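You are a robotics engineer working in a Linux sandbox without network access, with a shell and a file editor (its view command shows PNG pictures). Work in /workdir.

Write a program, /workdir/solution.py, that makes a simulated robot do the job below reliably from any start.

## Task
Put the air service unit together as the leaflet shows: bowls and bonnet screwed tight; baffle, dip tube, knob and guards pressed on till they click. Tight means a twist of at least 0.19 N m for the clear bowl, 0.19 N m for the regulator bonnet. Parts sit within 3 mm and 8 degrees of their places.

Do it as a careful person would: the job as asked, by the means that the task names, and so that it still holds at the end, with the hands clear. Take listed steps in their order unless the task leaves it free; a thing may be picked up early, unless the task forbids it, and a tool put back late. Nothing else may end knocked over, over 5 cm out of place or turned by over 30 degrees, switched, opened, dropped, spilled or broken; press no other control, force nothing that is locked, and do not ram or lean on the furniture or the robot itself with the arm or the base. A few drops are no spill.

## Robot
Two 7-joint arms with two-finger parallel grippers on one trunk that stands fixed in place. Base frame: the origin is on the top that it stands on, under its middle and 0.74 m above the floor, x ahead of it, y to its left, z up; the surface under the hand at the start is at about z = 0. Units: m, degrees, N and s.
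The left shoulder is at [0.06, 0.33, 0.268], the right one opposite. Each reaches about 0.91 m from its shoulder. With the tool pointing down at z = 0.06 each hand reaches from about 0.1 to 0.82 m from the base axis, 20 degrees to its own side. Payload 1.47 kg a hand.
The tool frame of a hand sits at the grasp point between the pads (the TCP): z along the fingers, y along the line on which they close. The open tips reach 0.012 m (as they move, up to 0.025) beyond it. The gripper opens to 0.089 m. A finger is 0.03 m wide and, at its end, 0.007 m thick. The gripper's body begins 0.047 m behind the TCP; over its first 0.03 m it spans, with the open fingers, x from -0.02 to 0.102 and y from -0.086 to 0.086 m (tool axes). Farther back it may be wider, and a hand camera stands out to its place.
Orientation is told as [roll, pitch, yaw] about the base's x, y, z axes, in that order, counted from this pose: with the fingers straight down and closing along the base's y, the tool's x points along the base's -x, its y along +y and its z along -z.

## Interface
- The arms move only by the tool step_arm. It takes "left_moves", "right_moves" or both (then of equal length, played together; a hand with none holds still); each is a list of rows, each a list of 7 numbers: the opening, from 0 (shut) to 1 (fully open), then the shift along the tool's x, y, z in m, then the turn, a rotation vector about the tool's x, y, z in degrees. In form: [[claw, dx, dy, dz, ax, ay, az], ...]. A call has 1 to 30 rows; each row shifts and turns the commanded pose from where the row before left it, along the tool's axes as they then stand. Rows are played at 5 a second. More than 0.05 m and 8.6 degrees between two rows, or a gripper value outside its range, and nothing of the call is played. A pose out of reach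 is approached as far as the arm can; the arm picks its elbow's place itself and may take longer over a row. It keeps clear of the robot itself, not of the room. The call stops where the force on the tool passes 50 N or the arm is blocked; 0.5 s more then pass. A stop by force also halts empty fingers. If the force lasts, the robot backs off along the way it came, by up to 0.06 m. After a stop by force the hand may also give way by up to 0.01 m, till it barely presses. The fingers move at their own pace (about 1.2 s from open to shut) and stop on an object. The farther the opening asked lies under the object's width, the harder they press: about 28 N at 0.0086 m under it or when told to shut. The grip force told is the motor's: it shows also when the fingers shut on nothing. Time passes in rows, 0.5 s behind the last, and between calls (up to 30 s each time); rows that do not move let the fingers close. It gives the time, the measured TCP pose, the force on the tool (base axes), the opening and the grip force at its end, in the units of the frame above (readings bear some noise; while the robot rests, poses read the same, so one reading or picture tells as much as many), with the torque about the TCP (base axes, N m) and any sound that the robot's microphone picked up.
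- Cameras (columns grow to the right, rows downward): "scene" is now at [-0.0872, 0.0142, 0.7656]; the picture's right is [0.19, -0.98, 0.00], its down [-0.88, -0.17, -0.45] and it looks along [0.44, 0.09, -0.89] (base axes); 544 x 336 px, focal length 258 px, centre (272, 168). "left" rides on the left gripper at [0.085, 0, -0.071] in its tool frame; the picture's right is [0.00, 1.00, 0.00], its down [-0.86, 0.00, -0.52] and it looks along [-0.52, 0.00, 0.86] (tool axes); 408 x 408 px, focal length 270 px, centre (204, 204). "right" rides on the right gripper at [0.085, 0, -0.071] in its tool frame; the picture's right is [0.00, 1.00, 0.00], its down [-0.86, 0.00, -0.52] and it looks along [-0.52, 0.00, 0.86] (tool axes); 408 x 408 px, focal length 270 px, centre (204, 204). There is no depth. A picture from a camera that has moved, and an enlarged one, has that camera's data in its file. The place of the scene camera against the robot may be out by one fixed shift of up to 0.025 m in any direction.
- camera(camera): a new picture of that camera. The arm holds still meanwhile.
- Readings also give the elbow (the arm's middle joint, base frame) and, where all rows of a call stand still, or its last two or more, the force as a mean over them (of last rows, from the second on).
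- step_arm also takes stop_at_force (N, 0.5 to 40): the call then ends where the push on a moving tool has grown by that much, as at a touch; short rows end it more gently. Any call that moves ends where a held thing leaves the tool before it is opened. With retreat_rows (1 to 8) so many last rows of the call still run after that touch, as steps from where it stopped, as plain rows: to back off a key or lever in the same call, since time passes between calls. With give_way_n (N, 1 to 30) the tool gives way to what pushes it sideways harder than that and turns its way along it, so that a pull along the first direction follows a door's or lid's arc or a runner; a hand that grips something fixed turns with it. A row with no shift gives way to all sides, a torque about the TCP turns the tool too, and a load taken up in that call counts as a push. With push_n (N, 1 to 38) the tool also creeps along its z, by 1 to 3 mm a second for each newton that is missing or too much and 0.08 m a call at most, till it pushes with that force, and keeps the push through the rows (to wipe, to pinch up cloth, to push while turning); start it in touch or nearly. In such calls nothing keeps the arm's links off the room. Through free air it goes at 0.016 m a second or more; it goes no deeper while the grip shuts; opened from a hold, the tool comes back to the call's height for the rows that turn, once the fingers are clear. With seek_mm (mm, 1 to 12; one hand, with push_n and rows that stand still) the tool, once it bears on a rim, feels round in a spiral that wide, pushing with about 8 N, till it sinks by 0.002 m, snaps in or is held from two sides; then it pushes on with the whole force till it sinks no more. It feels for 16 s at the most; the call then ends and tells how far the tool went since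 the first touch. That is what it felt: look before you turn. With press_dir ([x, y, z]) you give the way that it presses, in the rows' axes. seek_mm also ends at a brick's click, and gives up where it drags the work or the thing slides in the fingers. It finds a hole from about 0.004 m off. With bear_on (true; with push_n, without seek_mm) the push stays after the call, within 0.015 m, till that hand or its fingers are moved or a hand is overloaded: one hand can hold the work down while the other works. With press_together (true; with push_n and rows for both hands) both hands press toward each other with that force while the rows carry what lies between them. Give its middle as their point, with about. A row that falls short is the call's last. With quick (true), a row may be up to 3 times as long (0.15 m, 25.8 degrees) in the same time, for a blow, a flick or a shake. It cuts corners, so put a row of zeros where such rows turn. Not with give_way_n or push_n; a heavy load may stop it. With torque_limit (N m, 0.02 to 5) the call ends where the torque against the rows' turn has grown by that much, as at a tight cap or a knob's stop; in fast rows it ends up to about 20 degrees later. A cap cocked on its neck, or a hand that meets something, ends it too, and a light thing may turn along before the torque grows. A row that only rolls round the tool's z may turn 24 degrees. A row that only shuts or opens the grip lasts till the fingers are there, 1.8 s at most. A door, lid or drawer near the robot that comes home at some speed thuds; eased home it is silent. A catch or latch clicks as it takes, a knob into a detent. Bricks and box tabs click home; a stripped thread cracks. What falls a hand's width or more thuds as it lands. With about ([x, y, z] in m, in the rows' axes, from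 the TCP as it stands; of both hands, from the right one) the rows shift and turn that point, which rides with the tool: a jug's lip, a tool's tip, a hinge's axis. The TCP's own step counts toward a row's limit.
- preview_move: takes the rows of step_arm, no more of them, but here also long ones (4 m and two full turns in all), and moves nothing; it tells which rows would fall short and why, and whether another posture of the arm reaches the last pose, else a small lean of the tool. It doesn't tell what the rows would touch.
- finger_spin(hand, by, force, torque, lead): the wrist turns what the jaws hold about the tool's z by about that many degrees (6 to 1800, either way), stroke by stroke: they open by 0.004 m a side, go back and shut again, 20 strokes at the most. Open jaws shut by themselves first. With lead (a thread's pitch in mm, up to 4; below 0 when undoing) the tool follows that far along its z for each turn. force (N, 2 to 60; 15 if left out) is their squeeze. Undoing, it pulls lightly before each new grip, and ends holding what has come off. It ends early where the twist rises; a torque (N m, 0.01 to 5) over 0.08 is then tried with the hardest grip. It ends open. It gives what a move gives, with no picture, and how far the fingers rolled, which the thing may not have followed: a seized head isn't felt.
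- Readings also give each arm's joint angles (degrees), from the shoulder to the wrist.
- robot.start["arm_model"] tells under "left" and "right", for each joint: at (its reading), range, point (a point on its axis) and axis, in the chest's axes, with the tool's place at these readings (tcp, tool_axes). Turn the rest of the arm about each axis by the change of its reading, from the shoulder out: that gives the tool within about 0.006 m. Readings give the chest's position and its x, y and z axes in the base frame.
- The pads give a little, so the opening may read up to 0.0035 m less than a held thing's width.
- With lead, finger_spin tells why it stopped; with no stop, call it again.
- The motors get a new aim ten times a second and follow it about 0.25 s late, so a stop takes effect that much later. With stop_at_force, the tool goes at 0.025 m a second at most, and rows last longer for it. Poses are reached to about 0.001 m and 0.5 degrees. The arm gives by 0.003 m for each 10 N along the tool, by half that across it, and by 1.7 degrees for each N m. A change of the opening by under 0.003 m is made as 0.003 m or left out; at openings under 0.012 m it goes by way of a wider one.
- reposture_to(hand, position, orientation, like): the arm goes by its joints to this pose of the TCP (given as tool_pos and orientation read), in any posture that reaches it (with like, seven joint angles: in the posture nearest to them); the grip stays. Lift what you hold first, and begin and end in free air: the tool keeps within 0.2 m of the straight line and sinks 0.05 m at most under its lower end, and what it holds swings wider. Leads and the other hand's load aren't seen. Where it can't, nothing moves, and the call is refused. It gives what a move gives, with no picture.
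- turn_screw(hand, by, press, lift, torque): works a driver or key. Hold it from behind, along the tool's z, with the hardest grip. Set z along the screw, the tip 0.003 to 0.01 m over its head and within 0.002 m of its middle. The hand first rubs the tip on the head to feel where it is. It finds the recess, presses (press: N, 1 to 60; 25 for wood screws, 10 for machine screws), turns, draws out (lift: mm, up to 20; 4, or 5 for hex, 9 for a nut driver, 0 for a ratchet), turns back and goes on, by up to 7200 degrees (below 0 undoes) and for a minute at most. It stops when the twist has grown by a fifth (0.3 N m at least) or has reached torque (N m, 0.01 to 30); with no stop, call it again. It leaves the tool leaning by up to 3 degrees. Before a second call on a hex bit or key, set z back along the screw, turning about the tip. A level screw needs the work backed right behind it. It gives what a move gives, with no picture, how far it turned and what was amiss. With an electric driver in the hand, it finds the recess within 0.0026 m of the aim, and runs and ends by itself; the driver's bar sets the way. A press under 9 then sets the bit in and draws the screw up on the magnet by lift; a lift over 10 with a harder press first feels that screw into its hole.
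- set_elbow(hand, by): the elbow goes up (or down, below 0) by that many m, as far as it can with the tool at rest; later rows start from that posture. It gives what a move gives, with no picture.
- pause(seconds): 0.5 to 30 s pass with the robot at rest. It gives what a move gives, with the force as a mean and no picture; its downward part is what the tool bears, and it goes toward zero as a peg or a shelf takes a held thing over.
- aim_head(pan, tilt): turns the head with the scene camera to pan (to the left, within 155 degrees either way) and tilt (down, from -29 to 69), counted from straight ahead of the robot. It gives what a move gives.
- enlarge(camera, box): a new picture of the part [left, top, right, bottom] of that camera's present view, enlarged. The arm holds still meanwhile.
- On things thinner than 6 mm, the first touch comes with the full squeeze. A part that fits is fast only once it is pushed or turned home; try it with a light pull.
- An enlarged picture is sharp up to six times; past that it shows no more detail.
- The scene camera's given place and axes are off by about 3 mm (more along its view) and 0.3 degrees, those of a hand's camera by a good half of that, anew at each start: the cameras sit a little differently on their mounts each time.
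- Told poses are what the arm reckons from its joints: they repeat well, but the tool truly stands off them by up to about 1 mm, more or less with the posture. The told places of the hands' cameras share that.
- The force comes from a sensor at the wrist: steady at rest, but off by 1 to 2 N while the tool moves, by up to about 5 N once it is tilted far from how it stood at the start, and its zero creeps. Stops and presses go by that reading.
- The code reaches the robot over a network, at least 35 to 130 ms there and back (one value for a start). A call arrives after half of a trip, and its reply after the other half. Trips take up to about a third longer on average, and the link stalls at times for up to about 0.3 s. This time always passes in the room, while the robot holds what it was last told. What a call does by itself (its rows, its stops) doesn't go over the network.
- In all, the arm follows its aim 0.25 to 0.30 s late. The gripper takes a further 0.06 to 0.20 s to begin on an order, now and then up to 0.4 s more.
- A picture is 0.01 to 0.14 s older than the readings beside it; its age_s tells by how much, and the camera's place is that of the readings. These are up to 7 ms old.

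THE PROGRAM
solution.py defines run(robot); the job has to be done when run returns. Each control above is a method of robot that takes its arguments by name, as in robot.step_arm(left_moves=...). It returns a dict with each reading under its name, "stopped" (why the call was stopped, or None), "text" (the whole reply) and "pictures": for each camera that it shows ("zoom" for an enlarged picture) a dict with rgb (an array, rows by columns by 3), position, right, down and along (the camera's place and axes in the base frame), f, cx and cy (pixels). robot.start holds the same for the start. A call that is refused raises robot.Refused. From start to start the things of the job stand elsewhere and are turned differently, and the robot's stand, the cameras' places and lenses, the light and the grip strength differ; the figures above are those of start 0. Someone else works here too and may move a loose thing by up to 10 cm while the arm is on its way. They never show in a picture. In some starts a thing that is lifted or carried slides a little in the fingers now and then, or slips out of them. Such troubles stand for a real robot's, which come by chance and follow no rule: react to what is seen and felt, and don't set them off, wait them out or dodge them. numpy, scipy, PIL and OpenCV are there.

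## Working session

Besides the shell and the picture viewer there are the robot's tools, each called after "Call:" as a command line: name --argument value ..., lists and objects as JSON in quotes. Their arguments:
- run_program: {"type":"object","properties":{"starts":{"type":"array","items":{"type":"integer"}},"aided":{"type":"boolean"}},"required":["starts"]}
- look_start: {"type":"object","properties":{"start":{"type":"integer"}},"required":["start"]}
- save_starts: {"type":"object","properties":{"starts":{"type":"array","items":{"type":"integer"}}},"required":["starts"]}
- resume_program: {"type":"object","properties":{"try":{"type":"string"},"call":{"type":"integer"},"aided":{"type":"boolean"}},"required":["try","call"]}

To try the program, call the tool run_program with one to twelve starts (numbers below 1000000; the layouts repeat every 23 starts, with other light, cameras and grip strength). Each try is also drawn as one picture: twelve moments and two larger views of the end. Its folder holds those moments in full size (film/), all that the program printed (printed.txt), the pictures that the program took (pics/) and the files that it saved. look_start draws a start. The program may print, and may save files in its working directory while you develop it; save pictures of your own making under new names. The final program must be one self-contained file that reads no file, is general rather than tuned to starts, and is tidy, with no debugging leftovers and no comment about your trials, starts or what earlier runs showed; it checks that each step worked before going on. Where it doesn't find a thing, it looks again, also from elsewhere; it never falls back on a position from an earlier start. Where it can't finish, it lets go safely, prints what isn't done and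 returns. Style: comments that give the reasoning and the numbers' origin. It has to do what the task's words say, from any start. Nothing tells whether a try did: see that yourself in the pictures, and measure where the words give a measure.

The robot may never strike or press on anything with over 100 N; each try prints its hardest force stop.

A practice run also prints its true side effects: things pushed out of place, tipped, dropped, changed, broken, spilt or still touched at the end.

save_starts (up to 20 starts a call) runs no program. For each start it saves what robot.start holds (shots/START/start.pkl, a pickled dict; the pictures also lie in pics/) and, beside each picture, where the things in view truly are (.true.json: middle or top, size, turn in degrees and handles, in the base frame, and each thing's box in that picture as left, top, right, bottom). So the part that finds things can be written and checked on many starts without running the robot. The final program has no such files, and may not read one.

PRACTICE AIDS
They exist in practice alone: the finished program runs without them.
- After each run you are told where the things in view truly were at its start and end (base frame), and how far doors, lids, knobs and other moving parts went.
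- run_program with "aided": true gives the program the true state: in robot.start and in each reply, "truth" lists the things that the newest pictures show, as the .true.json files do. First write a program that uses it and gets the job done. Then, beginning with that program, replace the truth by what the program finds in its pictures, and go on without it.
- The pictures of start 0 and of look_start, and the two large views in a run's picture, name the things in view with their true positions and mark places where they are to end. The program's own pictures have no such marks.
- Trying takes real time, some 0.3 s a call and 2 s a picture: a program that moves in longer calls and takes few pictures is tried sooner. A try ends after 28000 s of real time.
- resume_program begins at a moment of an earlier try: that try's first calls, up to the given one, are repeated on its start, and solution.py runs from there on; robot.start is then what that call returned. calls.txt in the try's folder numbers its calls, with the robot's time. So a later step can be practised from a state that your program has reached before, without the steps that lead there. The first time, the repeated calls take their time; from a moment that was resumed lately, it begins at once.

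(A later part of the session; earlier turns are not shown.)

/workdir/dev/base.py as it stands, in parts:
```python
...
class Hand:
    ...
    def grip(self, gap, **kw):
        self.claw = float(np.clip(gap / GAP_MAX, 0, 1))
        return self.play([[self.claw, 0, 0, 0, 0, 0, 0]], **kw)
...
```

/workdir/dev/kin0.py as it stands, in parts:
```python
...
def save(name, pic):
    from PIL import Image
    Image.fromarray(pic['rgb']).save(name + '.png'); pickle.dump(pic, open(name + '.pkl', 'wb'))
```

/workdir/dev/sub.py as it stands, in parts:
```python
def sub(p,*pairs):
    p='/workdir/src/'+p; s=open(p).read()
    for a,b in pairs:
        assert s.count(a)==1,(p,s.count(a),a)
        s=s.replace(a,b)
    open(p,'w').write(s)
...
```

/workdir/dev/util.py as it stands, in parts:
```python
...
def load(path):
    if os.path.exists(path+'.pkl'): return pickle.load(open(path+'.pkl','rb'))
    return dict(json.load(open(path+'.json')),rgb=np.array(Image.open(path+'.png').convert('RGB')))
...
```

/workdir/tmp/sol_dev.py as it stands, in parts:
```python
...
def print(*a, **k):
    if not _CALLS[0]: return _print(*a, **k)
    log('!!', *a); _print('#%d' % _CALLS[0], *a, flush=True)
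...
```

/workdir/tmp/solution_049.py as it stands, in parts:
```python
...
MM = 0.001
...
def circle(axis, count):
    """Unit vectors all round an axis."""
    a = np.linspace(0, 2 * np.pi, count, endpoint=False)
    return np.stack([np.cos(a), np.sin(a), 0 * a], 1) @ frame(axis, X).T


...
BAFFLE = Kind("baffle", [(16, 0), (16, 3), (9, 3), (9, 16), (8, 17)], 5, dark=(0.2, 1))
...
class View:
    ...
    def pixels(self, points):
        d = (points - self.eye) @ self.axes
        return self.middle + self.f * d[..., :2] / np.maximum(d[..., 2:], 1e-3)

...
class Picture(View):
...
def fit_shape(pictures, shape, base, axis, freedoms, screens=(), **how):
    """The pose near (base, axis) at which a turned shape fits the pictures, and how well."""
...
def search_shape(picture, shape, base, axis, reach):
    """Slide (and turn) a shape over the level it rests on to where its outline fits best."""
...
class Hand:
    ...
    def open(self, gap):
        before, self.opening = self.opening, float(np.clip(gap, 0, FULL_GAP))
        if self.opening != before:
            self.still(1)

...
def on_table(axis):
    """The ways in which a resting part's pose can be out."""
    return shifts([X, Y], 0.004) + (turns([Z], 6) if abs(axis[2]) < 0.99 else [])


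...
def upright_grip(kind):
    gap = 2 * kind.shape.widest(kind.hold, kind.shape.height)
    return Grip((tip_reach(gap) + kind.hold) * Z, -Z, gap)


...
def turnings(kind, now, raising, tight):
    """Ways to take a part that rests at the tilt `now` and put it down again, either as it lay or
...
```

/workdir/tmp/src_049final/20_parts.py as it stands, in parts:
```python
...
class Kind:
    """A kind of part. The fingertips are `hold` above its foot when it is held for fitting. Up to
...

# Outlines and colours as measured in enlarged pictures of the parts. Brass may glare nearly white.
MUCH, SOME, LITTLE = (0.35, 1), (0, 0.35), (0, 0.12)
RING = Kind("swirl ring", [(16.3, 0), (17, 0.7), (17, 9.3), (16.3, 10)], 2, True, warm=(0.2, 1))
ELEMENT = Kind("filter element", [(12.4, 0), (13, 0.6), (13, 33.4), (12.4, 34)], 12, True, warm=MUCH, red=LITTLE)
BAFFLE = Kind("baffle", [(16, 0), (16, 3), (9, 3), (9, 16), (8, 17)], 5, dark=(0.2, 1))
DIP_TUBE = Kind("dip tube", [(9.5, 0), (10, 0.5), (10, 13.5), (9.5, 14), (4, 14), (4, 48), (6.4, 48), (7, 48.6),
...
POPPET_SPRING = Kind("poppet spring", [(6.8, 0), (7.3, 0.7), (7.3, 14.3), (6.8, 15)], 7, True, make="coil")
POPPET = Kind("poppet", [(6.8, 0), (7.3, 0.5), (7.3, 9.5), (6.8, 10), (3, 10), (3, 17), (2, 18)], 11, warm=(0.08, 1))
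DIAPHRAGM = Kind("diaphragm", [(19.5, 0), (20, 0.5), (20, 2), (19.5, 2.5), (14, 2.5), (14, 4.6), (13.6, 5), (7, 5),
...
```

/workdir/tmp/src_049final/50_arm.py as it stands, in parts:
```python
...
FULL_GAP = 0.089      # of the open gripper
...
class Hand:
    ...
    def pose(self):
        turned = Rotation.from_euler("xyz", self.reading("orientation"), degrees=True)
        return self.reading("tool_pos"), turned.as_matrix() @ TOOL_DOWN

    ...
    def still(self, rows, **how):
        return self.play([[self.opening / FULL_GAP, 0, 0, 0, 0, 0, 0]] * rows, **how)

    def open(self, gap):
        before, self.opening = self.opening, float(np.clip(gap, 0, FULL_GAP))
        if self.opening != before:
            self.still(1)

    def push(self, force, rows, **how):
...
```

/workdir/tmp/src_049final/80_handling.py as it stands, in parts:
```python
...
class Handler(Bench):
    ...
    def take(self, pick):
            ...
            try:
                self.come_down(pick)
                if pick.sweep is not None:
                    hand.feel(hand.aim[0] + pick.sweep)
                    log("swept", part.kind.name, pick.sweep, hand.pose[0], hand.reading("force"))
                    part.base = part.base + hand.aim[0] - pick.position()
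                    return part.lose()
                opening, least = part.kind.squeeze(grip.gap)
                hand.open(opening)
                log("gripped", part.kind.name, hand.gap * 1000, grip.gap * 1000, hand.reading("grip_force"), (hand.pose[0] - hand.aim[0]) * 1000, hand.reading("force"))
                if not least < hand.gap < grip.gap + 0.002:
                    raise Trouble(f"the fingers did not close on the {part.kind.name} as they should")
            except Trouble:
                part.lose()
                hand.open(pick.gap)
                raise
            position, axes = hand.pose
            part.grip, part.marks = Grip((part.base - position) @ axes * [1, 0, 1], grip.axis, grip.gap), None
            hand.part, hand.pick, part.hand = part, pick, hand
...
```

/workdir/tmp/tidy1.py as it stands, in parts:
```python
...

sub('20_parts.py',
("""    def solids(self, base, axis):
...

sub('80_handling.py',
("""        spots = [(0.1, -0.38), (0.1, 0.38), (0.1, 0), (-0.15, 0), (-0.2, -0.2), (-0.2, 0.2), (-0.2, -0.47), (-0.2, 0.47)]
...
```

Call:
resume_program --try "050_start315" --call 804

```text
start 315: the program ran to its end; ended at 1374 s after 0 calls; force stops 1, the hardest at 50 N; side effects: su guard0 is still touched; su bowl1 is still touched; picture: runs/052_start315/film.png
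truly, at the start (base frame, m): swirl ring middle [0.407, 0.045, 0.005], turned 98.0 degrees; filter element middle [0.351, 0.469, 0.017], turned 67.0 degrees; poppet spring middle [0.45, -0.351, 0.008], turned -35.0 degrees; brass poppet middle [0.49, -0.255, 0.009], turned 25.0 degrees; regulator diaphragm middle [0.097, 0.095, 0.01], turned -86.0 degrees; main spring middle [0.235, -0.188, 0.018], turned -81.0 degrees; filter baffle middle [0.369, 0.207, 0.009], turned -10.0 degrees; clear bowl middle [0.194, 0.149, 0.022], turned -62.0 degrees; bowl guard middle [0.023, 0.178, 0.026], turned -124.0 degrees; clear bowl middle [0.414, -0.042, 0.022], turned -134.0 degrees; bowl guard middle [0.239, 0.265, 0.026], turned -73.0 degrees; regulator bonnet middle [0.224, -0.032, 0.021], turned 61.0 degrees; regulator knob middle [0.204, -0.27, 0.011], turned -36.0 degrees; dip tube middle [0.426, 0.152, 0.009], turned 176.0 degrees; leaflet middle [0.577, 0.09, 0.133], turned -90.0 degrees
truly, at the end (base frame, m): swirl ring middle [0.298, 0.179, 0.071], turned 99.0 degrees; filter element middle [0.298, 0.179, 0.093], turned 66.0 degrees; filter baffle middle [0.298, 0.178, 0.119], turned -8.0 degrees; clear bowl middle [0.298, 0.002, 0.106], turned 156.0 degrees; bowl guard middle [0.298, 0.178, 0.089], turned -154.0 degrees; clear bowl middle [0.298, 0.178, 0.106], turned -163.0 degrees; bowl guard middle [0.239, 0.265, 0.026], turned -73.0 degrees; regulator bonnet middle [0.298, 0.09, 0.11], turned -78.0 degrees; regulator knob middle [0.298, 0.09, 0.145], turned -43.0 degrees; dip tube middle [0.298, 0.002, 0.096], turned -43.0 degrees; leaflet middle [0.577, 0.09, 0.133], turned -90.0 degrees
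None
['clock: 1373.8', 'left_tool_pos: [0.2996, 0.1779, 0.1445]', 'left_orientation: [0.2, 0.3, 105.0]', 'left_force: [-0.2, 1.8, 12.8]', 'left_mean force: [-3.79, -0.03, 13.11]', 'left_moment: [0.26, 0.23, -0.05]', 'left_finger_gap: 0.0461', 'left_grip_force: 17.7', 'left_elbow: [-0.032, 0.3859, 0.5449]', 'right_tool_pos: [0.48, -0.2496, 0.4599]', 'right_orientation: [0.0, 0.2, 179.9]', 'right_force: [-0.8, 0.8, -0.5]', 'right_mean force: [-0.74, 0.79, -0.29]', 'right_moment: [-0.13, -0.11, -0.01]', 'right_finger_gap: 0.0887', 'right_grip_force: 0.0', 'right_elbow: [0.0948, -0.3458, 0.5631]', 'head pan, tilt: [3.9, 66.6]', 'stops so far: 1, the hardest at 50 N']
```

```bash
cd /workdir; cat > solution.py <<'E'
def run(robot):
    print(robot.start.get("stopped"), [l for l in robot.start["text"].split("\n") if "stop" in l or "clock" in l])
E
```

```text
(no output)
```

Call:
resume_program --try "050_start315" --call 556

```text
start 315: the program ran to its end; ended at 733 s after 0 calls; force stops 1, the hardest at 50 N; side effects: none; picture: runs/053_start315/film.png
truly, at the start (base frame, m): swirl ring middle [0.407, 0.045, 0.005], turned 98.0 degrees; filter element middle [0.351, 0.469, 0.017], turned 67.0 degrees; poppet spring middle [0.45, -0.351, 0.008], turned -35.0 degrees; brass poppet middle [0.49, -0.255, 0.009], turned 25.0 degrees; regulator diaphragm middle [0.097, 0.095, 0.01], turned -86.0 degrees; main spring middle [0.235, -0.188, 0.018], turned -81.0 degrees; filter baffle middle [0.369, 0.207, 0.009], turned -10.0 degrees; clear bowl middle [0.194, 0.149, 0.022], turned -62.0 degrees; bowl guard middle [0.023, 0.178, 0.026], turned -124.0 degrees; clear bowl middle [0.414, -0.042, 0.022], turned -134.0 degrees; bowl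 guard middle [0.239, 0.265, 0.026], turned -73.0 degrees; regulator bonnet middle [0.224, -0.032, 0.021], turned 61.0 degrees; regulator knob middle [0.204, -0.27, 0.011], turned -36.0 degrees; dip tube middle [0.426, 0.152, 0.009], turned 176.0 degrees; leaflet middle [0.577, 0.09, 0.133], turned -90.0 degrees
truly, at the end (base frame, m): swirl ring middle [0.298, 0.179, 0.071], turned 99.0 degrees; filter element middle [0.298, 0.179, 0.093], turned 66.0 degrees; filter baffle middle [0.298, 0.178, 0.119], turned -8.0 degrees; clear bowl middle [0.194, 0.149, 0.022], turned -62.0 degrees; bowl guard middle [0.023, 0.178, 0.026], turned -124.0 degrees; clear bowl middle [0.414, -0.042, 0.022], turned -134.0 degrees; bowl guard middle [0.239, 0.265, 0.026], turned -73.0 degrees; regulator bonnet middle [0.298, 0.09, 0.116], turned -79.0 degrees; regulator knob middle [0.204, -0.27, 0.011], turned -36.0 degrees; dip tube middle [0.298, 0.002, 0.096], turned -43.0 degrees; leaflet middle [0.577, 0.09, 0.133], turned -90.0 degrees
None ['clock: 733.0', 'stops so far: 1, the hardest at 50 N']
```

Call:
resume_program --try "050_start315" --call 300

```text
start 315: the program ran to its end; ended at 348 s after 0 calls; force stops 1, the hardest at 50 N; side effects: none; picture: runs/054_start315/film.png
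truly, at the start (base frame, m): swirl ring middle [0.407, 0.045, 0.005], turned 98.0 degrees; filter element middle [0.351, 0.469, 0.017], turned 67.0 degrees; poppet spring middle [0.45, -0.351, 0.008], turned -35.0 degrees; brass poppet middle [0.49, -0.255, 0.009], turned 25.0 degrees; regulator diaphragm middle [0.097, 0.095, 0.01], turned -86.0 degrees; main spring middle [0.235, -0.188, 0.018], turned -81.0 degrees; filter baffle middle [0.369, 0.207, 0.009], turned -10.0 degrees; clear bowl middle [0.194, 0.149, 0.022], turned -62.0 degrees; bowl guard middle [0.023, 0.178, 0.026], turned -124.0 degrees; clear bowl middle [0.414, -0.042, 0.022], turned -134.0 degrees; bowl guard middle [0.239, 0.265, 0.026], turned -73.0 degrees; regulator bonnet middle [0.224, -0.032, 0.021], turned 61.0 degrees; regulator knob middle [0.204, -0.27, 0.011], turned -36.0 degrees; dip tube middle [0.426, 0.152, 0.009], turned 176.0 degrees; leaflet middle [0.577, 0.09, 0.133], turned -90.0 degrees
truly, at the end (base frame, m): swirl ring middle [0.298, 0.179, 0.071], turned 99.0 degrees; filter element middle [0.298, 0.179, 0.093], turned 66.0 degrees; regulator diaphragm middle [0.097, 0.095, 0.01], turned -86.0 degrees; main spring middle [0.235, -0.188, 0.018], turned -81.0 degrees; filter baffle middle [0.298, 0.178, 0.119], turned -8.0 degrees; clear bowl middle [0.194, 0.149, 0.022], turned -62.0 degrees; bowl guard middle [0.023, 0.178, 0.026], turned -124.0 degrees; clear bowl middle [0.414, -0.042, 0.022], turned -134.0 degrees; bowl guard middle [0.239, 0.265, 0.026], turned -73.0 degrees; regulator bonnet middle [0.224, -0.032, 0.021], turned 61.0 degrees; regulator knob middle [0.204, -0.27, 0.011], turned -36.0 degrees; dip tube middle [0.298, 0.002, 0.096],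 turned -43.0 degrees; leaflet middle [0.577, 0.09, 0.133], turned -90.0 degrees
None ['clock: 347.9', 'stops so far: 1, the hardest at 50 N']
```

Call:
resume_program --try "050_start315" --call 186

```text
start 315: the program ran to its end; ended at 184 s after 0 calls; force stops 1, the hardest at 50 N; side effects: none; picture: runs/055_start315/film.png
truly, at the start (base frame, m): swirl ring middle [0.407, 0.045, 0.005], turned 98.0 degrees; filter element middle [0.351, 0.469, 0.017], turned 67.0 degrees; poppet spring middle [0.45, -0.351, 0.008], turned -35.0 degrees; brass poppet middle [0.49, -0.255, 0.009], turned 25.0 degrees; regulator diaphragm middle [0.097, 0.095, 0.01], turned -86.0 degrees; main spring middle [0.235, -0.188, 0.018], turned -81.0 degrees; filter baffle middle [0.369, 0.207, 0.009], turned -10.0 degrees; clear bowl middle [0.194, 0.149, 0.022], turned -62.0 degrees; bowl guard middle [0.023, 0.178, 0.026], turned -124.0 degrees; clear bowl middle [0.414, -0.042, 0.022], turned -134.0 degrees; bowl guard middle [0.239, 0.265, 0.026], turned -73.0 degrees; regulator bonnet middle [0.224, -0.032, 0.021], turned 61.0 degrees; regulator knob middle [0.204, -0.27, 0.011], turned -36.0 degrees; dip tube middle [0.426, 0.152, 0.009], turned 176.0 degrees; leaflet middle [0.577, 0.09, 0.133], turned -90.0 degrees
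truly, at the end (base frame, m): swirl ring middle [0.298, 0.179, 0.071], turned 99.0 degrees; filter element middle [0.298, 0.179, 0.093], turned 66.0 degrees; poppet spring middle [0.45, -0.351, 0.008], turned -35.0 degrees; brass poppet middle [0.49, -0.255, 0.009], turned 25.0 degrees; regulator diaphragm middle [0.097, 0.095, 0.01], turned -86.0 degrees; main spring middle [0.235, -0.188, 0.018], turned -81.0 degrees; spring button middle [0.075, 0.019, 0.006], turned -16.0 degrees; filter baffle middle [0.37, 0.207, 0.009], turned -8.0 degrees; clear bowl middle [0.194, 0.149, 0.022], turned -62.0 degrees; bowl guard middle [0.023, 0.178, 0.026], turned -124.0 degrees; clear bowl middle [0.414, -0.042, 0.022], turned -134.0 degrees; bowl guard middle [0.239, 0.265, 0.026], turned -73.0 degrees; regulator bonnet middle [0.224, -0.032, 0.021], turned 61.0 degrees; regulator knob middle [0.204, -0.27, 0.011], turned -36.0 degrees; dip tube middle [0.426, 0.152, 0.009], turned 176.0 degrees; leaflet middle [0.577, 0.09, 0.133], turned -90.0 degrees
None []
```

Call:
resume_program --try "050_start315" --call 183

```text
start 315: the program ran to its end; ended at 182 s after 0 calls; force stops 1, the hardest at 50 N; side effects: none; picture: runs/056_start315/film.png
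truly, at the start (base frame, m): swirl ring middle [0.407, 0.045, 0.005], turned 98.0 degrees; filter element middle [0.351, 0.469, 0.017], turned 67.0 degrees; poppet spring middle [0.45, -0.351, 0.008], turned -35.0 degrees; brass poppet middle [0.49, -0.255, 0.009], turned 25.0 degrees; regulator diaphragm middle [0.097, 0.095, 0.01], turned -86.0 degrees; main spring middle [0.235, -0.188, 0.018], turned -81.0 degrees; filter baffle middle [0.369, 0.207, 0.009], turned -10.0 degrees; clear bowl middle [0.194, 0.149, 0.022], turned -62.0 degrees; bowl guard middle [0.023, 0.178, 0.026], turned -124.0 degrees; clear bowl middle [0.414, -0.042, 0.022], turned -134.0 degrees; bowl guard middle [0.239, 0.265, 0.026], turned -73.0 degrees; regulator bonnet middle [0.224, -0.032, 0.021], turned 61.0 degrees; regulator knob middle [0.204, -0.27, 0.011], turned -36.0 degrees; dip tube middle [0.426, 0.152, 0.009], turned 176.0 degrees; leaflet middle [0.577, 0.09, 0.133], turned -90.0 degrees
truly, at the end (base frame, m): swirl ring middle [0.298, 0.179, 0.071], turned 99.0 degrees; filter element middle [0.298, 0.179, 0.093], turned 66.0 degrees; poppet spring middle [0.45, -0.351, 0.008], turned -35.0 degrees; brass poppet middle [0.49, -0.255, 0.009], turned 25.0 degrees; regulator diaphragm middle [0.097, 0.095, 0.01], turned -86.0 degrees; main spring middle [0.235, -0.188, 0.018], turned -81.0 degrees; spring button middle [0.075, 0.019, 0.006], turned -16.0 degrees; filter baffle middle [0.37, 0.207, 0.009], turned -8.0 degrees; clear bowl middle [0.194, 0.149, 0.022], turned -62.0 degrees; bowl guard middle [0.023, 0.178, 0.026], turned -124.0 degrees; clear bowl middle [0.414, -0.042, 0.022], turned -134.0 degrees; bowl guard middle [0.239, 0.265, 0.026], turned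 -73.0 degrees; regulator bonnet middle [0.224, -0.032, 0.021], turned 61.0 degrees; regulator knob middle [0.204, -0.27, 0.011], turned -36.0 degrees; dip tube middle [0.426, 0.152, 0.009], turned 176.0 degrees; leaflet middle [0.577, 0.09, 0.133], turned -90.0 degrees
stopped in row 1 (left hand): the force on the tool passed its limit at 50 N (the readings are from after the stop); the commanded pose is now the measured one ['clock: 182.0', 'stops so far: 1, the hardest at 50 N', 'stopped in row 1 (left hand): the force on the tool passed its limit at 50 N (the readings are from after the stop); the commanded pose is now the measured one']
```

```bash
cd /workdir; ls runs/050_start315/pics | awk -F_ '$1>=180 && $1<=215' | grep png | tr '\n' ' '; sed -n 1,75p src/70_plan.py; sed -n 1,30p src/50_arm.py
```

```text
181_zoom.png 184_zoom.png 186_zoom.png 190_zoom.png 199_zoom.png 204_left.png 205_zoom.png 206_zoom.png 208_zoom.png 211_zoom.png 214_zoom.png # ---------------------------------------------------------------- planning grips

MARGIN = 0.014     # the fingers come down this much wider than what they are to take
NARROW = 0.008     # or this much, in a tight spot
NEIGHBOURS = 0.2   # things this near to a part can be in the way of a hand that leans low
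LEANS = range(-45, 76, 15)   # of the hand; with its camera low it can lean less
YAWS = range(0, 360, 15)
ROLLS = range(-32, 33, 8)


def cheapest(options):
    return sorted(options, key=lambda option: option.cost)


def slanted(degrees):
    """In the tool's axes, the direction that leans that far from the wrist toward the camera."""
    return np.array([math.sin(math.radians(degrees)), 0, -math.cos(math.radians(degrees))])


@dataclass
class Grip:
    """A part's foot and axis in the tool's axes, the width between the pads, and how sure it is."""
    base: np.ndarray
    axis: np.ndarray
    gap: float
    cost: float = 0.0

    def tool_at(self, base, axes):
        return base - axes @ self.base


def upright_grip(kind):
    gap = 2 * kind.shape.widest(kind.hold, kind.shape.height)
    return Grip((tip_reach(gap) + kind.hold) * Z, -Z, gap)


@cache
def pad_places(kind, slant):
    """Grips with the part's axis at this slant, surest first. The pads have to bear on a good
    length of the widest thing between them, also when they land 1.5 mm off."""
    shape, axis, error = kind.shape, slanted(slant), 1.5 * MM
    levels = np.arange(0.5 * MM, shape.height, MM)
    radii, across = shape.radius_at(levels), np.linspace(-1, 1, 9)
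    spine = levels[:, None] * axis
    section = (spine[:, None] + (radii[:, None] * across)[..., None] * slanted(slant + 90)).reshape(-1, 3)
    thickness = (radii[:, None] * np.sqrt(1 - across ** 2)).ravel()
    low, high = spine.min(0) - 0.012, spine.max(0) + 0.03
    grips = []
    for x in np.arange(low[0], high[0] - 0.016, 2 * MM):
        for z in np.arange(low[2], high[2], MM):
            half = thickness[(np.abs(section[:, 0] - x) < 0.015 + error) & (section[:, 2] < z + error)].max(initial=0)
            borne = ((radii > half - 0.3 * MM) & (np.abs(spine[:, 0] - x) < 0.015 - error)
                     & (spine[:, 2] < z - error) & (spine[:, 2] > z - 0.03))
            if borne.sum() >= min(5, (radii > half - 0.3 * MM).sum()):   # 5 mm, or all of a thin rim
                # Surest is a long bearing in the pads' middle, near the part's middle, 10 mm from the tips.
                centre = spine[borne].mean(0)
                cost = (6 / borne.sum() + abs(centre[0] - x) * 20 + norm(centre - shape.bulk * axis) * 10
                        + max(0, 0.010 - (z - centre[2])) * 40)
                grips.append(Grip(np.array([-x, 0, tip_reach(2 * half) - z]), axis, round(2 * half, 4), cost))
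    return cheapest(grips)


@cache
def floor_balls(gap):
    """The gripper's balls, grown by what they are to keep off the table: 1 mm for the fingers,
    9 mm for the rest."""
    balls = gripper_balls(gap)
    balls[:, 3] += np.where(balls[:, 2] < -0.04, 0.009, 0.001)
    return balls


def lowest(gap, ups):
    """How far under the TCP the gripper needs room, if these directions of the tool point up."""
    return (floor_balls(gap)[:, 3] - ups @ floor_balls(gap)[:, :3].T).max(-1)

# ---------------------------------------------------------------- the arms

FULL_GAP = 0.089      # of the open gripper
HALF_FINGER = 0.016   # half a finger's width
HOVER = 0.09          # the hand comes straight down on things from this far above them
TOUCH = 4.0           # N; above what the force reading is off by while the tool moves
LEG = 36              # degrees that a joint turns at most in one move through free air
SWINGS = (0, -35, 35, -70, 70)   # the elbow's places that are tried
DICE = np.random.default_rng(0)


def tip_reach(gap):
    """How far the tips stand beyond the TCP: the fingers swing on links 55 mm long, and reach
    farthest (25.7 mm) at an opening of 18 mm."""
    return 0.0257 - 0.055 + math.sqrt(0.055 ** 2 - ((gap - 0.018) / 2) ** 2)


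def gripper_balls(gap):
    """Balls (x, y, z, radius in the tool's axes) that fill the gripper at this opening."""
    tip, pad = tip_reach(gap), gap / 2
    knuckle = (0.048 + 0.36 * gap, -0.040 - 0.33 * gap)
    side = [(x, pad + 0.0035, tip - z, 0.004) for x in np.linspace(-0.013, 0.013, 5)
            for z in (0.003, 0.009, 0.016, 0.024, 0.033, 0.042)]
    side += [(0, pad + 0.007, tip - z, 0.008) for z in (0.018, 0.028, 0.038)]
    side += [(0, y, z, 0.012) for y, z in spaced((pad + 0.009, tip - 0.047), knuckle, 4)]
    side += [(x, y, -0.055, 0.009) for x in (-0.015, 0.015) for y in (0.008, 0.025, 0.042)]
    side += [(0, 0.030, -0.072, 0.025), (0, 0.022, -0.100, 0.032), (0, 0.015, -0.130, 0.037)]
    middle = [(0, 0, -0.072, 0.025), (-0.045, 0, -0.099, 0.027),   # palm, and the box on its back
              (0.094, 0, -0.081, 0.021), (0.07, 0, -0.097, 0.01), (0.05, 0, -0.11, 0.01)]   # camera
    return np.vstack([side, np.array(side) * [1, -1, 1, 1], middle])
```

```bash
cd /workdir; cp tmp/solution_049.py solution.py; python3 - <<'E'
from PIL import Image
import glob,json
fs=['205_zoom','206_zoom','208_zoom','211_zoom','214_zoom']
W=Image.new('RGB',(408*3,816))
for i,f in enumerate(fs):
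    W.paste(Image.open(f'runs/050_start315/pics/{f}.png').convert('RGB').resize((408,408)),(408*(i%3),408*(i//3)))
    j=json.load(open(f'runs/050_start315/pics/{f}.json')); print(f,{k:j[k] for k in j if k in('position','along','clock','age_s')})
W.paste(Image.open('runs/056_start315/film.png').convert('RGB').crop((760,600,1160,1000)),(816,408))
W.save('tmp/b.png')
E
grep -h "gripped" runs/04[2-8]_start*/log.txt | python3 -c "
import sys,re,ast,collections
D=collections.defaultdict(list)
for l in sys.stdin:
    m=re.match(r'#\d+ gripped (.*?) ([\d.]+) ([\d.]+) ([\d.]+) (\[.*?\]) (\[.*?\])',l)
    F=ast.literal_eval(m.group(6)); D[m.group(1)].append(round(sum(x*x for x in F)**.5))
for k,v in D.items(): print(k,len(v),sorted(v)[-10:])
"; sed -n 75,185p src/70_plan.py
```

```text
205_zoom {'position': [0.4541, 0.1847, 0.1925], 'along': [-0.4974, 0.1369, -0.8566], 'age_s': 0.038}
206_zoom {'position': [0.4539, 0.1847, 0.1925], 'along': [-0.4972, 0.1369, -0.8567], 'age_s': 0.042}
208_zoom {'position': [0.4538, 0.1847, 0.1368], 'along': [-0.4981, 0.1371, -0.8562], 'age_s': 0.035}
211_zoom {'position': [0.4531, 0.1848, 0.1023], 'along': [-0.4979, 0.1356, -0.8566], 'age_s': 0.037}
214_zoom {'position': [0.4524, 0.185, 0.193], 'along': [-0.4969, 0.1354, -0.8572], 'age_s': 0.031}
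swirl ring 75 [1, 1, 1, 1, 1, 1, 1, 3, 3, 4]
filter element 78 [1, 1, 1, 1, 1, 2, 2, 3, 3, 3]
baffle 59 [1, 1, 1, 1, 1, 1, 1, 1, 2, 2]
dip tube 140 [1, 1, 1, 1, 1, 1, 1, 1, 2, 2]
poppet spring 83 [1, 1, 1, 1, 1, 1, 1, 2, 3, 3]
poppet 65 [1, 1, 1, 1, 1, 1, 1, 1, 1, 2]
diaphragm 72 [1, 1, 1, 1, 1, 1, 1, 1, 1, 3]
main spring 67 [1, 1, 1, 1, 1, 1, 1, 1, 1, 2]
spring button 56 [1, 1, 1, 1, 1, 1, 1, 1, 1, 2]
bonnet 116 [2, 2, 2, 2, 2, 2, 2, 2, 3, 3]
knob 61 [1, 1, 1, 2, 2, 2, 2, 2, 2, 3]
bowl 234 [2, 2, 2, 2, 2, 2, 3, 4, 4, 4]
guard 207 [2, 2, 2, 2, 2, 2, 2, 3, 3, 4]


def comes_off(kind, grip, gap, rise):
    """Whether the hand, opened this far, can make this move (in its axes) without touching the part."""
    balls = gripper_balls(gap)
    way = balls[:, :3] + np.linspace(0, 1, 10)[:, None, None] * rise
    return (distance_to(kind.shape.solids(grip.base, grip.axis), way) - balls[:, 3]).min() > 0.3 * (gap - grip.gap)


@cache
def find_grips(kind, slant, leans, tight):
    """Grips at this slant that keep off the table at each of the hand's leans, and from which the
    open hand can rise: the surest, at least 15 mm apart, and for a tight spot also those that
    hold the part farthest out toward each edge of the pads."""
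    def free(grip):
        return all(comes_off(kind, grip, grip.gap + MARGIN, HOVER * slanted(lean)) for lean in leans)

    ups = np.array([slanted(lean) for lean in leans])
    lifts = np.array([kind.shape.lift(turn(Y, slant - lean) @ Z) for lean in leans])
    places = [grip for grip in pad_places(kind, slant) if (lifts - ups @ grip.base > lowest(grip.gap, ups)).all()]
    found = []
    for grip in places:
        apart = all(abs((grip.base - other.base) @ grip.axis) > 0.015 for other in found)
        if apart and (not found or grip.cost < found[0].cost + 0.7):
            found += [grip] * free(grip)
    for gap in {grip.gap for grip in found} if tight else ():
        for side in (-90, -45, 135, 180, -135, 90):
            outward = sorted((grip for grip in places if grip.gap == gap),
                             key=lambda grip: grip.cost - 400 * grip.base @ slanted(side))
            grip = next(filter(free, outward))
            found += [grip] * all(norm(grip.base - other.base) > 0.002 for other in found)
    return found


@cache
def turnings(kind, now, raising, tight):
    """Ways to take a part that rests at the tilt `now` and put it down again, either as it lay or
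    nearer to upright: (cost, lean, lean at the putting down, grip). Close over the mat the hand
    can't lean far enough to stand a small part up. Let go within two thirds of the way to its
    tipping point, the part drops into its rest by itself."""
    landings, found = {now: 0}, []
    if raising:
        tipping = {rest: kind.shape.tipping(rest) for rest in kind.rests if rest < now}
        landings = {rest + past: 2 * past / tipping[rest] + 2 * (rest > 0)
                    for rest in tipping for past in range(0, 2 * tipping[rest] // 3 + 1, 4)}
    for lean in LEANS:
        for sense in (1, -1) if now else (1,):
            ways = []
            for tilt, cost in landings.items():
                down = lean + sense * (now - tilt)
                grips = find_grips(kind, lean + sense * now, (lean, down), tight) if -50 < down < 80 else []
                ways += [(cost + (lean ** 2 + down ** 2) / 6000, down, grips)] * bool(grips)
            for cost, down, grips in sorted(ways, key=lambda way: way[0] + way[2][0].cost)[:1]:
                found += [(cost, lean, down, grip) for grip in grips]
    return found


@cache
def pushing_poses(height):
    """Poses in which the shut fingers' broad or narrow side pushes a part of this height along x,
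    with its back at the origin: their costs, positions and axes. The hand may lean any way that
    leaves that side square to the push. A part that is met high up may topple, and one that is met
    within 8 mm of the fingers' edge may slip round it."""
    balls, found = gripper_balls(0), []
    for pitch, roll, yaw in product((-40, -20, 0, 20), range(-60, 61, 15), YAWS[::6]):
        axes = turn(Y, pitch) @ turn(X, roll) @ leaning(0, yaw)
        position = (lowest(0, axes[2]) + MM) * Z
        x, y, z = (position + balls[:, :3] @ axes.T).T
        fronts = np.where(z - balls[:, 3] < height, x + balls[:, 3], -np.inf)
        touching = fronts > fronts.max() - MM
        if touching.any() and balls[fronts.argmax(), 2] > 0:
            left, right = y[touching].max(), y[touching].min()
            cost = (pitch ** 2 + roll ** 2) / 6000 + 2 * (z[touching].min() > 0.011)
            for side in np.linspace(right, left, 2 + round((left - right) / 0.003)):
                near_edge = max(0, 0.008 - min(left - side, side - right))
                found.append((cost + 250 * near_edge, position - [fronts.max(), side, 0], axes))
    return [np.array(values) for values in zip(*found)]


@dataclass
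class Pick:
    """One way to take a part that lies at `end` (foot and axis): the hand, opened to `gap`, comes
    to `posture` and goes down by `rise`, while the other one waits at `stow`. If `lean_down` is
    not None, the part is to be put down again at that lean. If `sweep` is not None, the shut
    fingers come down beside the part and only push it that far."""
    cost: float
    part: Part
    end: tuple
    hand: Hand
    grip: Grip
    gap: float
    lean: float
    axes: np.ndarray
    rise: np.ndarray
    posture: np.ndarray
    stow: np.ndarray
    lean_down: float = None
    sweep: np.ndarray = None

    def position(self):
        return self.grip.tool_at(self.end[0], self.axes)


class Planner:
    """Finds how to get a part into the upright grip. One that lies, or that can't be reached from
    straight above, is first taken with a leaning hand and stood on a free spot."""

    def __init__(self, room, hands):
        self.room, self.hands = room, hands
        self.wanted = []       # the parts of which one is to be fitted next
        self.fitters = hands   # the hands that can bring it to its station
```

View /workdir/tmp/b.png

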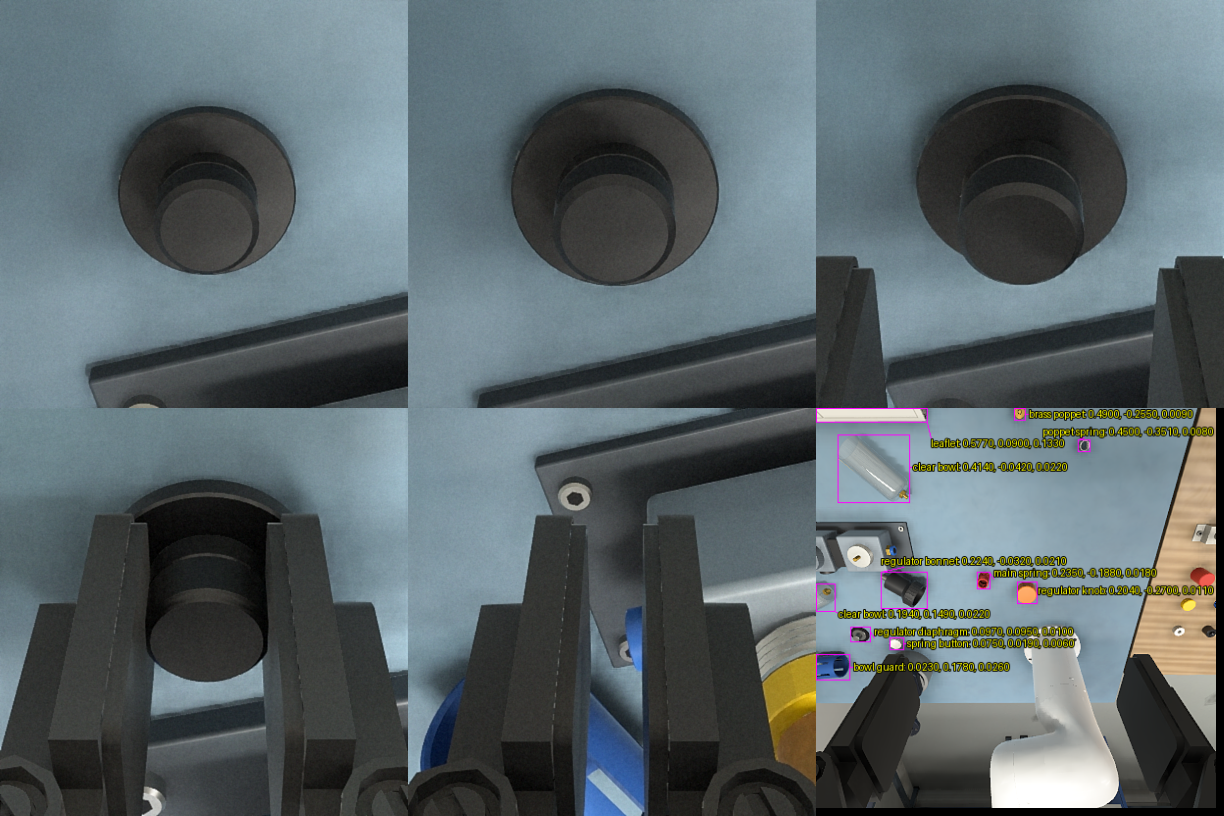

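```bash
cd /workdir; cat > solution.py <<'E'
def run(robot):
    print([l for l in robot.start["text"].split("\n") if l.startswith("left") and "joint" not in l])
    r = robot.step_arm(left_moves=[[0.36, 0, 0, -0.004, 0, 0, 0], [0.36, 0, 0, 0, 0, 0, 0]])
    r = robot.step_arm(left_moves=[[0.2, 0, 0, 0, 0, 0, 0]])
    print(r["left_tool_pos"], r["left_force"], r["left_finger_gap"])
    for _ in range(12):
        r = robot.step_arm(left_moves=[[0.2, 0, 0, 0.0006, 0, 0, 0], [0.2, 0, 0, 0, 0, 0, 0]])
        print(r["left_tool_pos"], r["left_force"], r["left_finger_gap"])
        if r["left_force"][2] > 10: break
E
grep -n "def measure" -A32 src/55_seeing.py
```

```text
170:def measure(hand, part):
171-    """A resting part's pose by an enlarged picture, or None if its outline isn't within 6 mm."""
172-    picture = close_up(hand, part.middle(), part.shape.framed)
173-    base, axis = search_shape(picture, part.shape, part.base, part.axis, 0.006)
174-    screens = hand.fingers() + hand.room.solids(part)
175-    base, axis, share = fit_shape([picture], part.shape, base, axis, on_table(axis), screens, widths=(8, 6, 4, 3, 2))
176-    log("measure", part.kind.name, (base - part.base) * 1000, angle(axis, part.axis), share, base * 1000)
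177-    return (base, axis) if share > 0.4 else None
178-
179-
180-def in_view(picture, part, free):
181-    """Whether most of the part shows, and not at so flat an angle that it merges with others."""
182-    silhouette = part.silhouette(picture)
183-    return (picture.inside(picture.pixels(part.shape.surface(part.base, part.axis))).all()
184-            and (silhouette & free).sum() > 0.6 * silhouette.sum() and angle(picture.eye - part.middle(), Z) < 55)
185-
186-
187-def seems_in_place(picture, part, marks, free):
188-    """Whether the part's outline is filled and has mat round it, from 3 mm out for the pose's error."""
189-    grain, silhouette = picture.grain(part.middle()), part.silhouette(picture)
190-    shown = part.silhouette(picture, part.kind.clear if part.axis[2] > 0.99 else 0) & free
191-    slack = 0.003 / grain + 1
192-    halo = grown(silhouette, slack + 0.004 / grain) & ~grown(silhouette, slack) & free
193-    return marks[shown].sum() >= 0.6 * shown.sum() and marks[halo].sum() <= 0.35 * halo.sum()
194-
195-
196-def blobs(mask):
197-    count, labels = cv2.connectedComponents(mask.astype(np.uint8))
198-    return [labels == k for k in range(1, count)]
199-
200-
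201-def known_patch(picture, parts):
202-    mask = np.zeros(picture.size[::-1], bool)
```

Call:
resume_program --try "050_start315" --call 182

```text
start 315: the program ran to its end; ended at 195 s after 14 calls; force stops 0; side effects: su baffle is still touched; picture: runs/057_start315/film.png
truly, at the start (base frame, m): swirl ring middle [0.407, 0.045, 0.005], turned 98.0 degrees; filter element middle [0.351, 0.469, 0.017], turned 67.0 degrees; poppet spring middle [0.45, -0.351, 0.008], turned -35.0 degrees; brass poppet middle [0.49, -0.255, 0.009], turned 25.0 degrees; regulator diaphragm middle [0.097, 0.095, 0.01], turned -86.0 degrees; main spring middle [0.235, -0.188, 0.018], turned -81.0 degrees; filter baffle middle [0.369, 0.207, 0.009], turned -10.0 degrees; clear bowl middle [0.194, 0.149, 0.022], turned -62.0 degrees; bowl guard middle [0.023, 0.178, 0.026], turned -124.0 degrees; clear bowl middle [0.414, -0.042, 0.022], turned -134.0 degrees; bowl guard middle [0.239, 0.265, 0.026], turned -73.0 degrees; regulator bonnet middle [0.224, -0.032, 0.021], turned 61.0 degrees; regulator knob middle [0.204, -0.27, 0.011], turned -36.0 degrees; dip tube middle [0.426, 0.152, 0.009], turned 176.0 degrees; leaflet middle [0.577, 0.09, 0.133], turned -90.0 degrees
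truly, at the end (base frame, m): swirl ring middle [0.298, 0.179, 0.071], turned 99.0 degrees; filter element middle [0.298, 0.179, 0.093], turned 66.0 degrees; poppet spring middle [0.45, -0.351, 0.008], turned -35.0 degrees; brass poppet middle [0.49, -0.255, 0.009], turned 25.0 degrees; regulator diaphragm middle [0.097, 0.095, 0.01], turned -86.0 degrees; main spring middle [0.235, -0.188, 0.018], turned -81.0 degrees; spring button middle [0.075, 0.019, 0.006], turned -16.0 degrees; filter baffle middle [0.37, 0.207, 0.008], turned -10.0 degrees; clear bowl middle [0.194, 0.149, 0.022], turned -62.0 degrees; bowl guard middle [0.023, 0.178, 0.026], turned -124.0 degrees; clear bowl middle [0.414, -0.042, 0.022], turned -134.0 degrees; bowl guard middle [0.239, 0.265, 0.026], turned -73.0 degrees; regulator bonnet middle [0.224, -0.032, 0.021], turned 61.0 degrees; regulator knob middle [0.204, -0.27, 0.011], turned -36.0 degrees; dip tube middle [0.426, 0.152, 0.009], turned 176.0 degrees; leaflet middle [0.577, 0.09, 0.133], turned -90.0 degrees
['left_tool_pos: [0.3697, 0.2072, 0.03]', 'left_orientation: [-0.2, 0.1, 165.0]', 'left_force: [0.8, -0.4, 0.1]', 'left_moment: [0.05, 0.13, 0.01]', 'left_finger_gap: 0.0325', 'left_grip_force: 0.1', 'left_elbow: [0.1081, 0.311, 0.5612]']
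[0.3694, 0.2071, 0.0338] [0.5, -0.7, 0.0] 0.018
[0.3694, 0.2071, 0.0338] [0.4, -0.6, 0.0] 0.018
[0.3697, 0.207, 0.0333] [0.4, -0.8, 1.3] 0.018
[0.3694, 0.2071, 0.0331] [0.8, -0.8, 1.1] 0.018
[0.3693, 0.2071, 0.0325] [0.3, -0.4, 1.4] 0.018
[0.3695, 0.2073, 0.0318] [0.6, -0.5, 1.2] 0.018
[0.3698, 0.2073, 0.0309] [0.3, -0.6, 1.2] 0.018
[0.3696, 0.2072, 0.0303] [0.6, -0.6, 1.1] 0.018
[0.3696, 0.2072, 0.0303] [0.7, -0.6, 1.0] 0.018
[0.3696, 0.2072, 0.0302] [0.0, -0.3, 2.7] 0.018
[0.3697, 0.2072, 0.0301] [-1.0, 0.3, 5.7] 0.018
[0.3697, 0.2072, 0.0301] [-1.1, 0.3, 5.7] 0.018
[0.3698, 0.2072, 0.0301] [-2.0, 0.7, 8.5] 0.018
```

```bash
cd /workdir; cp tmp/solution_049.py solution.py; cp tmp/solution_049.py tmp/sol_fin.py; cat > tmp/flange.py <<'E'
import sys,json; sys.path.insert(0,'tmp')
from sol_fin import *
from PIL import Image, ImageDraw
j=json.load(open('runs/050_start315/pics/208_zoom.json')); j['rgb']=np.array(Image.open('runs/050_start315/pics/208_zoom.png').convert('RGB'))
p=Picture(j); base=np.array([0.369,0.207,0])
base,axis=search_shape(p,BAFFLE.shape,base,Z,0.006)
base,axis,share=fit_shape([p],BAFFLE.shape,base,Z,on_table(Z),[],widths=(8,6,4,3,2)); print(base,share)
im=np.clip((j['rgb']/255.)**0.5*330-40,0,255).astype('uint8'); S=5
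I=Image.fromarray(im).resize((408*S,408*S),Image.BICUBIC); d=ImageDraw.Draw(I)
for r,h,c in ((16,0,'red'),(16,3,'yellow'),(16,4,'lime'),(9,3,'yellow'),(9,4,'lime'),(9,16,'cyan'),(8,17,'cyan')):
    for u,v in p.pixels(base+h*MM*Z+r*MM*circle(Z,48)): d.ellipse([(u+.0)*S-2,(v+.0)*S-2,(u+.0)*S+2,(v+.0)*S+2],fill=c)
I.crop((90*S,70*S,330*S,300*S)).save('tmp/b.png')
E
python3 tmp/flange.py
```

```text
[3.69249853e-01 2.09464992e-01 6.93889390e-18] 0.5943396226415094
```

View /workdir/tmp/b.png

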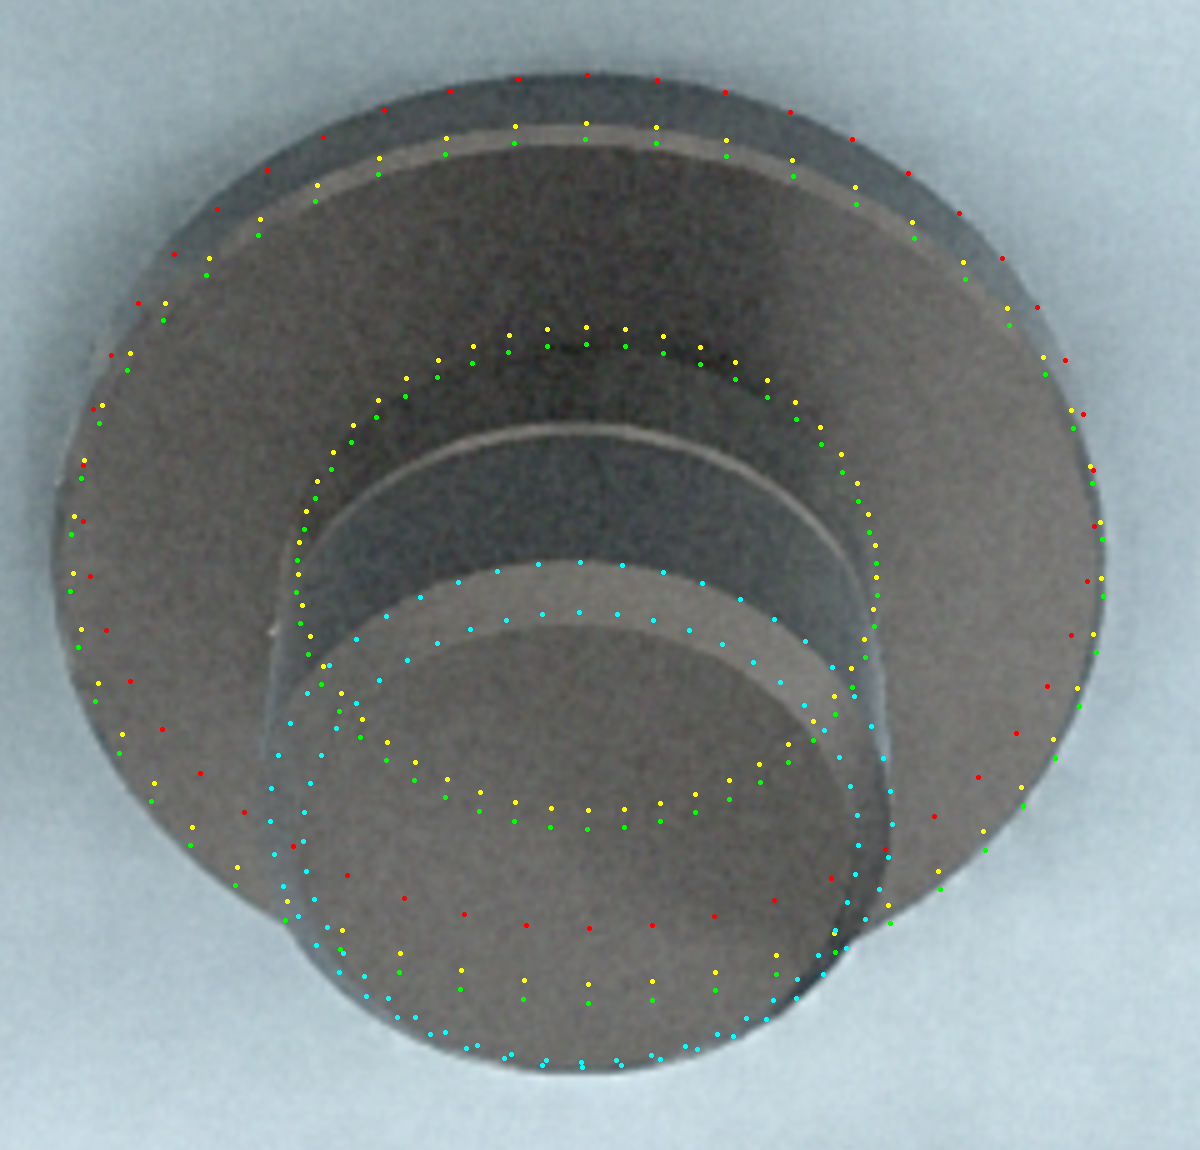

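```bash
cd /workdir; cat > tmp/edit.py <<'E'
import sys; sys.path.insert(0,'dev')
from sub import sub
sub('20_parts.py',
 ('''BAFFLE = Kind("baffle", [(16, 0), (16, 3), (9, 3), (9, 16), (8, 17)], 5, dark=(0.2, 1))''',
  '''BAFFLE = Kind("baffle", [(16, 0), (16, 3), (15.5, 3.7), (9, 3.7), (9, 16), (8, 17)], 7, dark=(0.2, 1))'''),
 ('''POPPET = Kind("poppet", [(6.8, 0), (7.3, 0.5), (7.3, 9.5), (6.8, 10), (3, 10), (3, 17), (2, 18)], 11, warm=(0.08, 1))''',
  '''POPPET = Kind("poppet", [(6.8, 0), (7.3, 0.5), (7.3, 9.5), (6.8, 10), (3, 10), (3, 17), (2, 18)], 11.7, warm=(0.08, 1))'''),
 ('''# Outlines and colours as measured in enlarged pictures of the parts. Brass may glare nearly white.
''','''# Outlines and colours as measured in enlarged pictures of the parts. Brass may glare nearly white.
# Fingertips that close on a shoulder's edge wedge there, so they keep above it by at least the
# 1.7 mm that they can be off.
'''))
sub('50_arm.py',
 ('''        before, self.opening = self.opening, float(np.clip(gap, 0, FULL_GAP))
        if self.opening != before:
            self.still(1)
''','''        """Move the fingers; tells whether they got by without a stop."""
        before, self.opening = self.opening, float(np.clip(gap, 0, FULL_GAP))
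        if self.opening != before and self.still(1)["stopped"]:
            self.aim = self.pose[0], self.aim[1]
            return False
        return True
'''))
sub('80_handling.py',
 ('''                hand.open(opening)
''','''                closed = hand.open(opening)
'''),
 ('''                if not least < hand.gap < grip.gap + 0.002:''','''                if not (closed and least < hand.gap < grip.gap + 0.002):'''))
E
python3 tmp/edit.py; ./build.sh final; diff tmp/solution_049.py solution.py; awk 'length>120' solution.py; python3 - <<'E'
import sys; sys.path.insert(0,'tmp'); sys.path.insert(0,'.')
import solution as n, sol_fin as o
for m in (o,n):
    print(m.BAFFLE.rests, m.upright_grip(m.BAFFLE), m.upright_grip(m.POPPET))
    for now in m.BAFFLE.rests: print(now,[len(m.turnings(m.BAFFLE,now,r,False)) for r in (False,True) if now or not r])
E
grep -h "   ~ step_arm" runs/04[2-8]_start*/log.txt | grep -E "row 1 " | grep -v FORCE | cut -c1-200 | head
```

```text
2339 solution.py
289a290,291
> # Fingertips that close on a shoulder's edge wedge there, so they keep above it by at least the
> # 1.7 mm that they can be off.
293c295
< BAFFLE = Kind("baffle", [(16, 0), (16, 3), (9, 3), (9, 16), (8, 17)], 5, dark=(0.2, 1))
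---
> BAFFLE = Kind("baffle", [(16, 0), (16, 3), (15.5, 3.7), (9, 3.7), (9, 16), (8, 17)], 7, dark=(0.2, 1))
297c299
< POPPET = Kind("poppet", [(6.8, 0), (7.3, 0.5), (7.3, 9.5), (6.8, 10), (3, 10), (3, 17), (2, 18)], 11, warm=(0.08, 1))
---
> POPPET = Kind("poppet", [(6.8, 0), (7.3, 0.5), (7.3, 9.5), (6.8, 10), (3, 10), (3, 17), (2, 18)], 11.7, warm=(0.08, 1))
1069a1072
>         """Move the fingers; tells whether they got by without a stop."""
1071,1072c1074,1077
<         if self.opening != before:
<             self.still(1)
---
>         if self.opening != before and self.still(1)["stopped"]:
>             self.aim = self.pose[0], self.aim[1]
>             return False
>         return True
2030,2031c2035,2036
<                 hand.open(opening)
<                 if not least < hand.gap < grip.gap + 0.002:
---
>                 closed = hand.open(opening)
>                 if not (closed and least < hand.gap < grip.gap + 0.002):
[0, 118, 180] Grip(base=array([0.    , 0.    , 0.0307]), axis=array([-0., -0., -1.]), gap=0.018000000000000002, cost=0.0) Grip(base=array([0.        , 0.        , 0.03637175]), axis=array([-0., -0., -1.]), gap=0.006, cost=0.0)
0 [7]
118 [15, 4]
180 [16, 9]
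[0, 118, 180] Grip(base=array([0.    , 0.    , 0.0327]), axis=array([-0., -0., -1.]), gap=0.018000000000000002, cost=0.0) Grip(base=array([0.        , 0.        , 0.03707175]), axis=array([-0., -0., -1.]), gap=0.006, cost=0.0)
0 [7]
118 [15, 4]
180 [16, 9]
#268    ~ step_arm 320.5000 [0.155, -0.2771, 0.0649] F [1.9, 0.4, 0.2] gap 0.0228  ["left hand out of reach, approached as far as the arm can: row 1 (row 1: the arm would meet the robot's body; short 
```

```bash
cd /workdir; cat > tmp/edit.py <<'E'
import sys; sys.path.insert(0,'dev')
from sub import sub
sub('20_parts.py',
 ('''# Fingertips that close on a shoulder's edge wedge there, so they keep above it by at least the
# 1.7 mm that they can be off.
''','''# Fingertips that close on a shoulder's edge wedge there, so they keep some 2 mm above it or more:
# a pose is reached to about 1 mm, and the tool stands up to 1 mm off its told pose.
'''))
E
python3 tmp/edit.py; ./build.sh dev/log.py
```

```text
2466 solution.py
```

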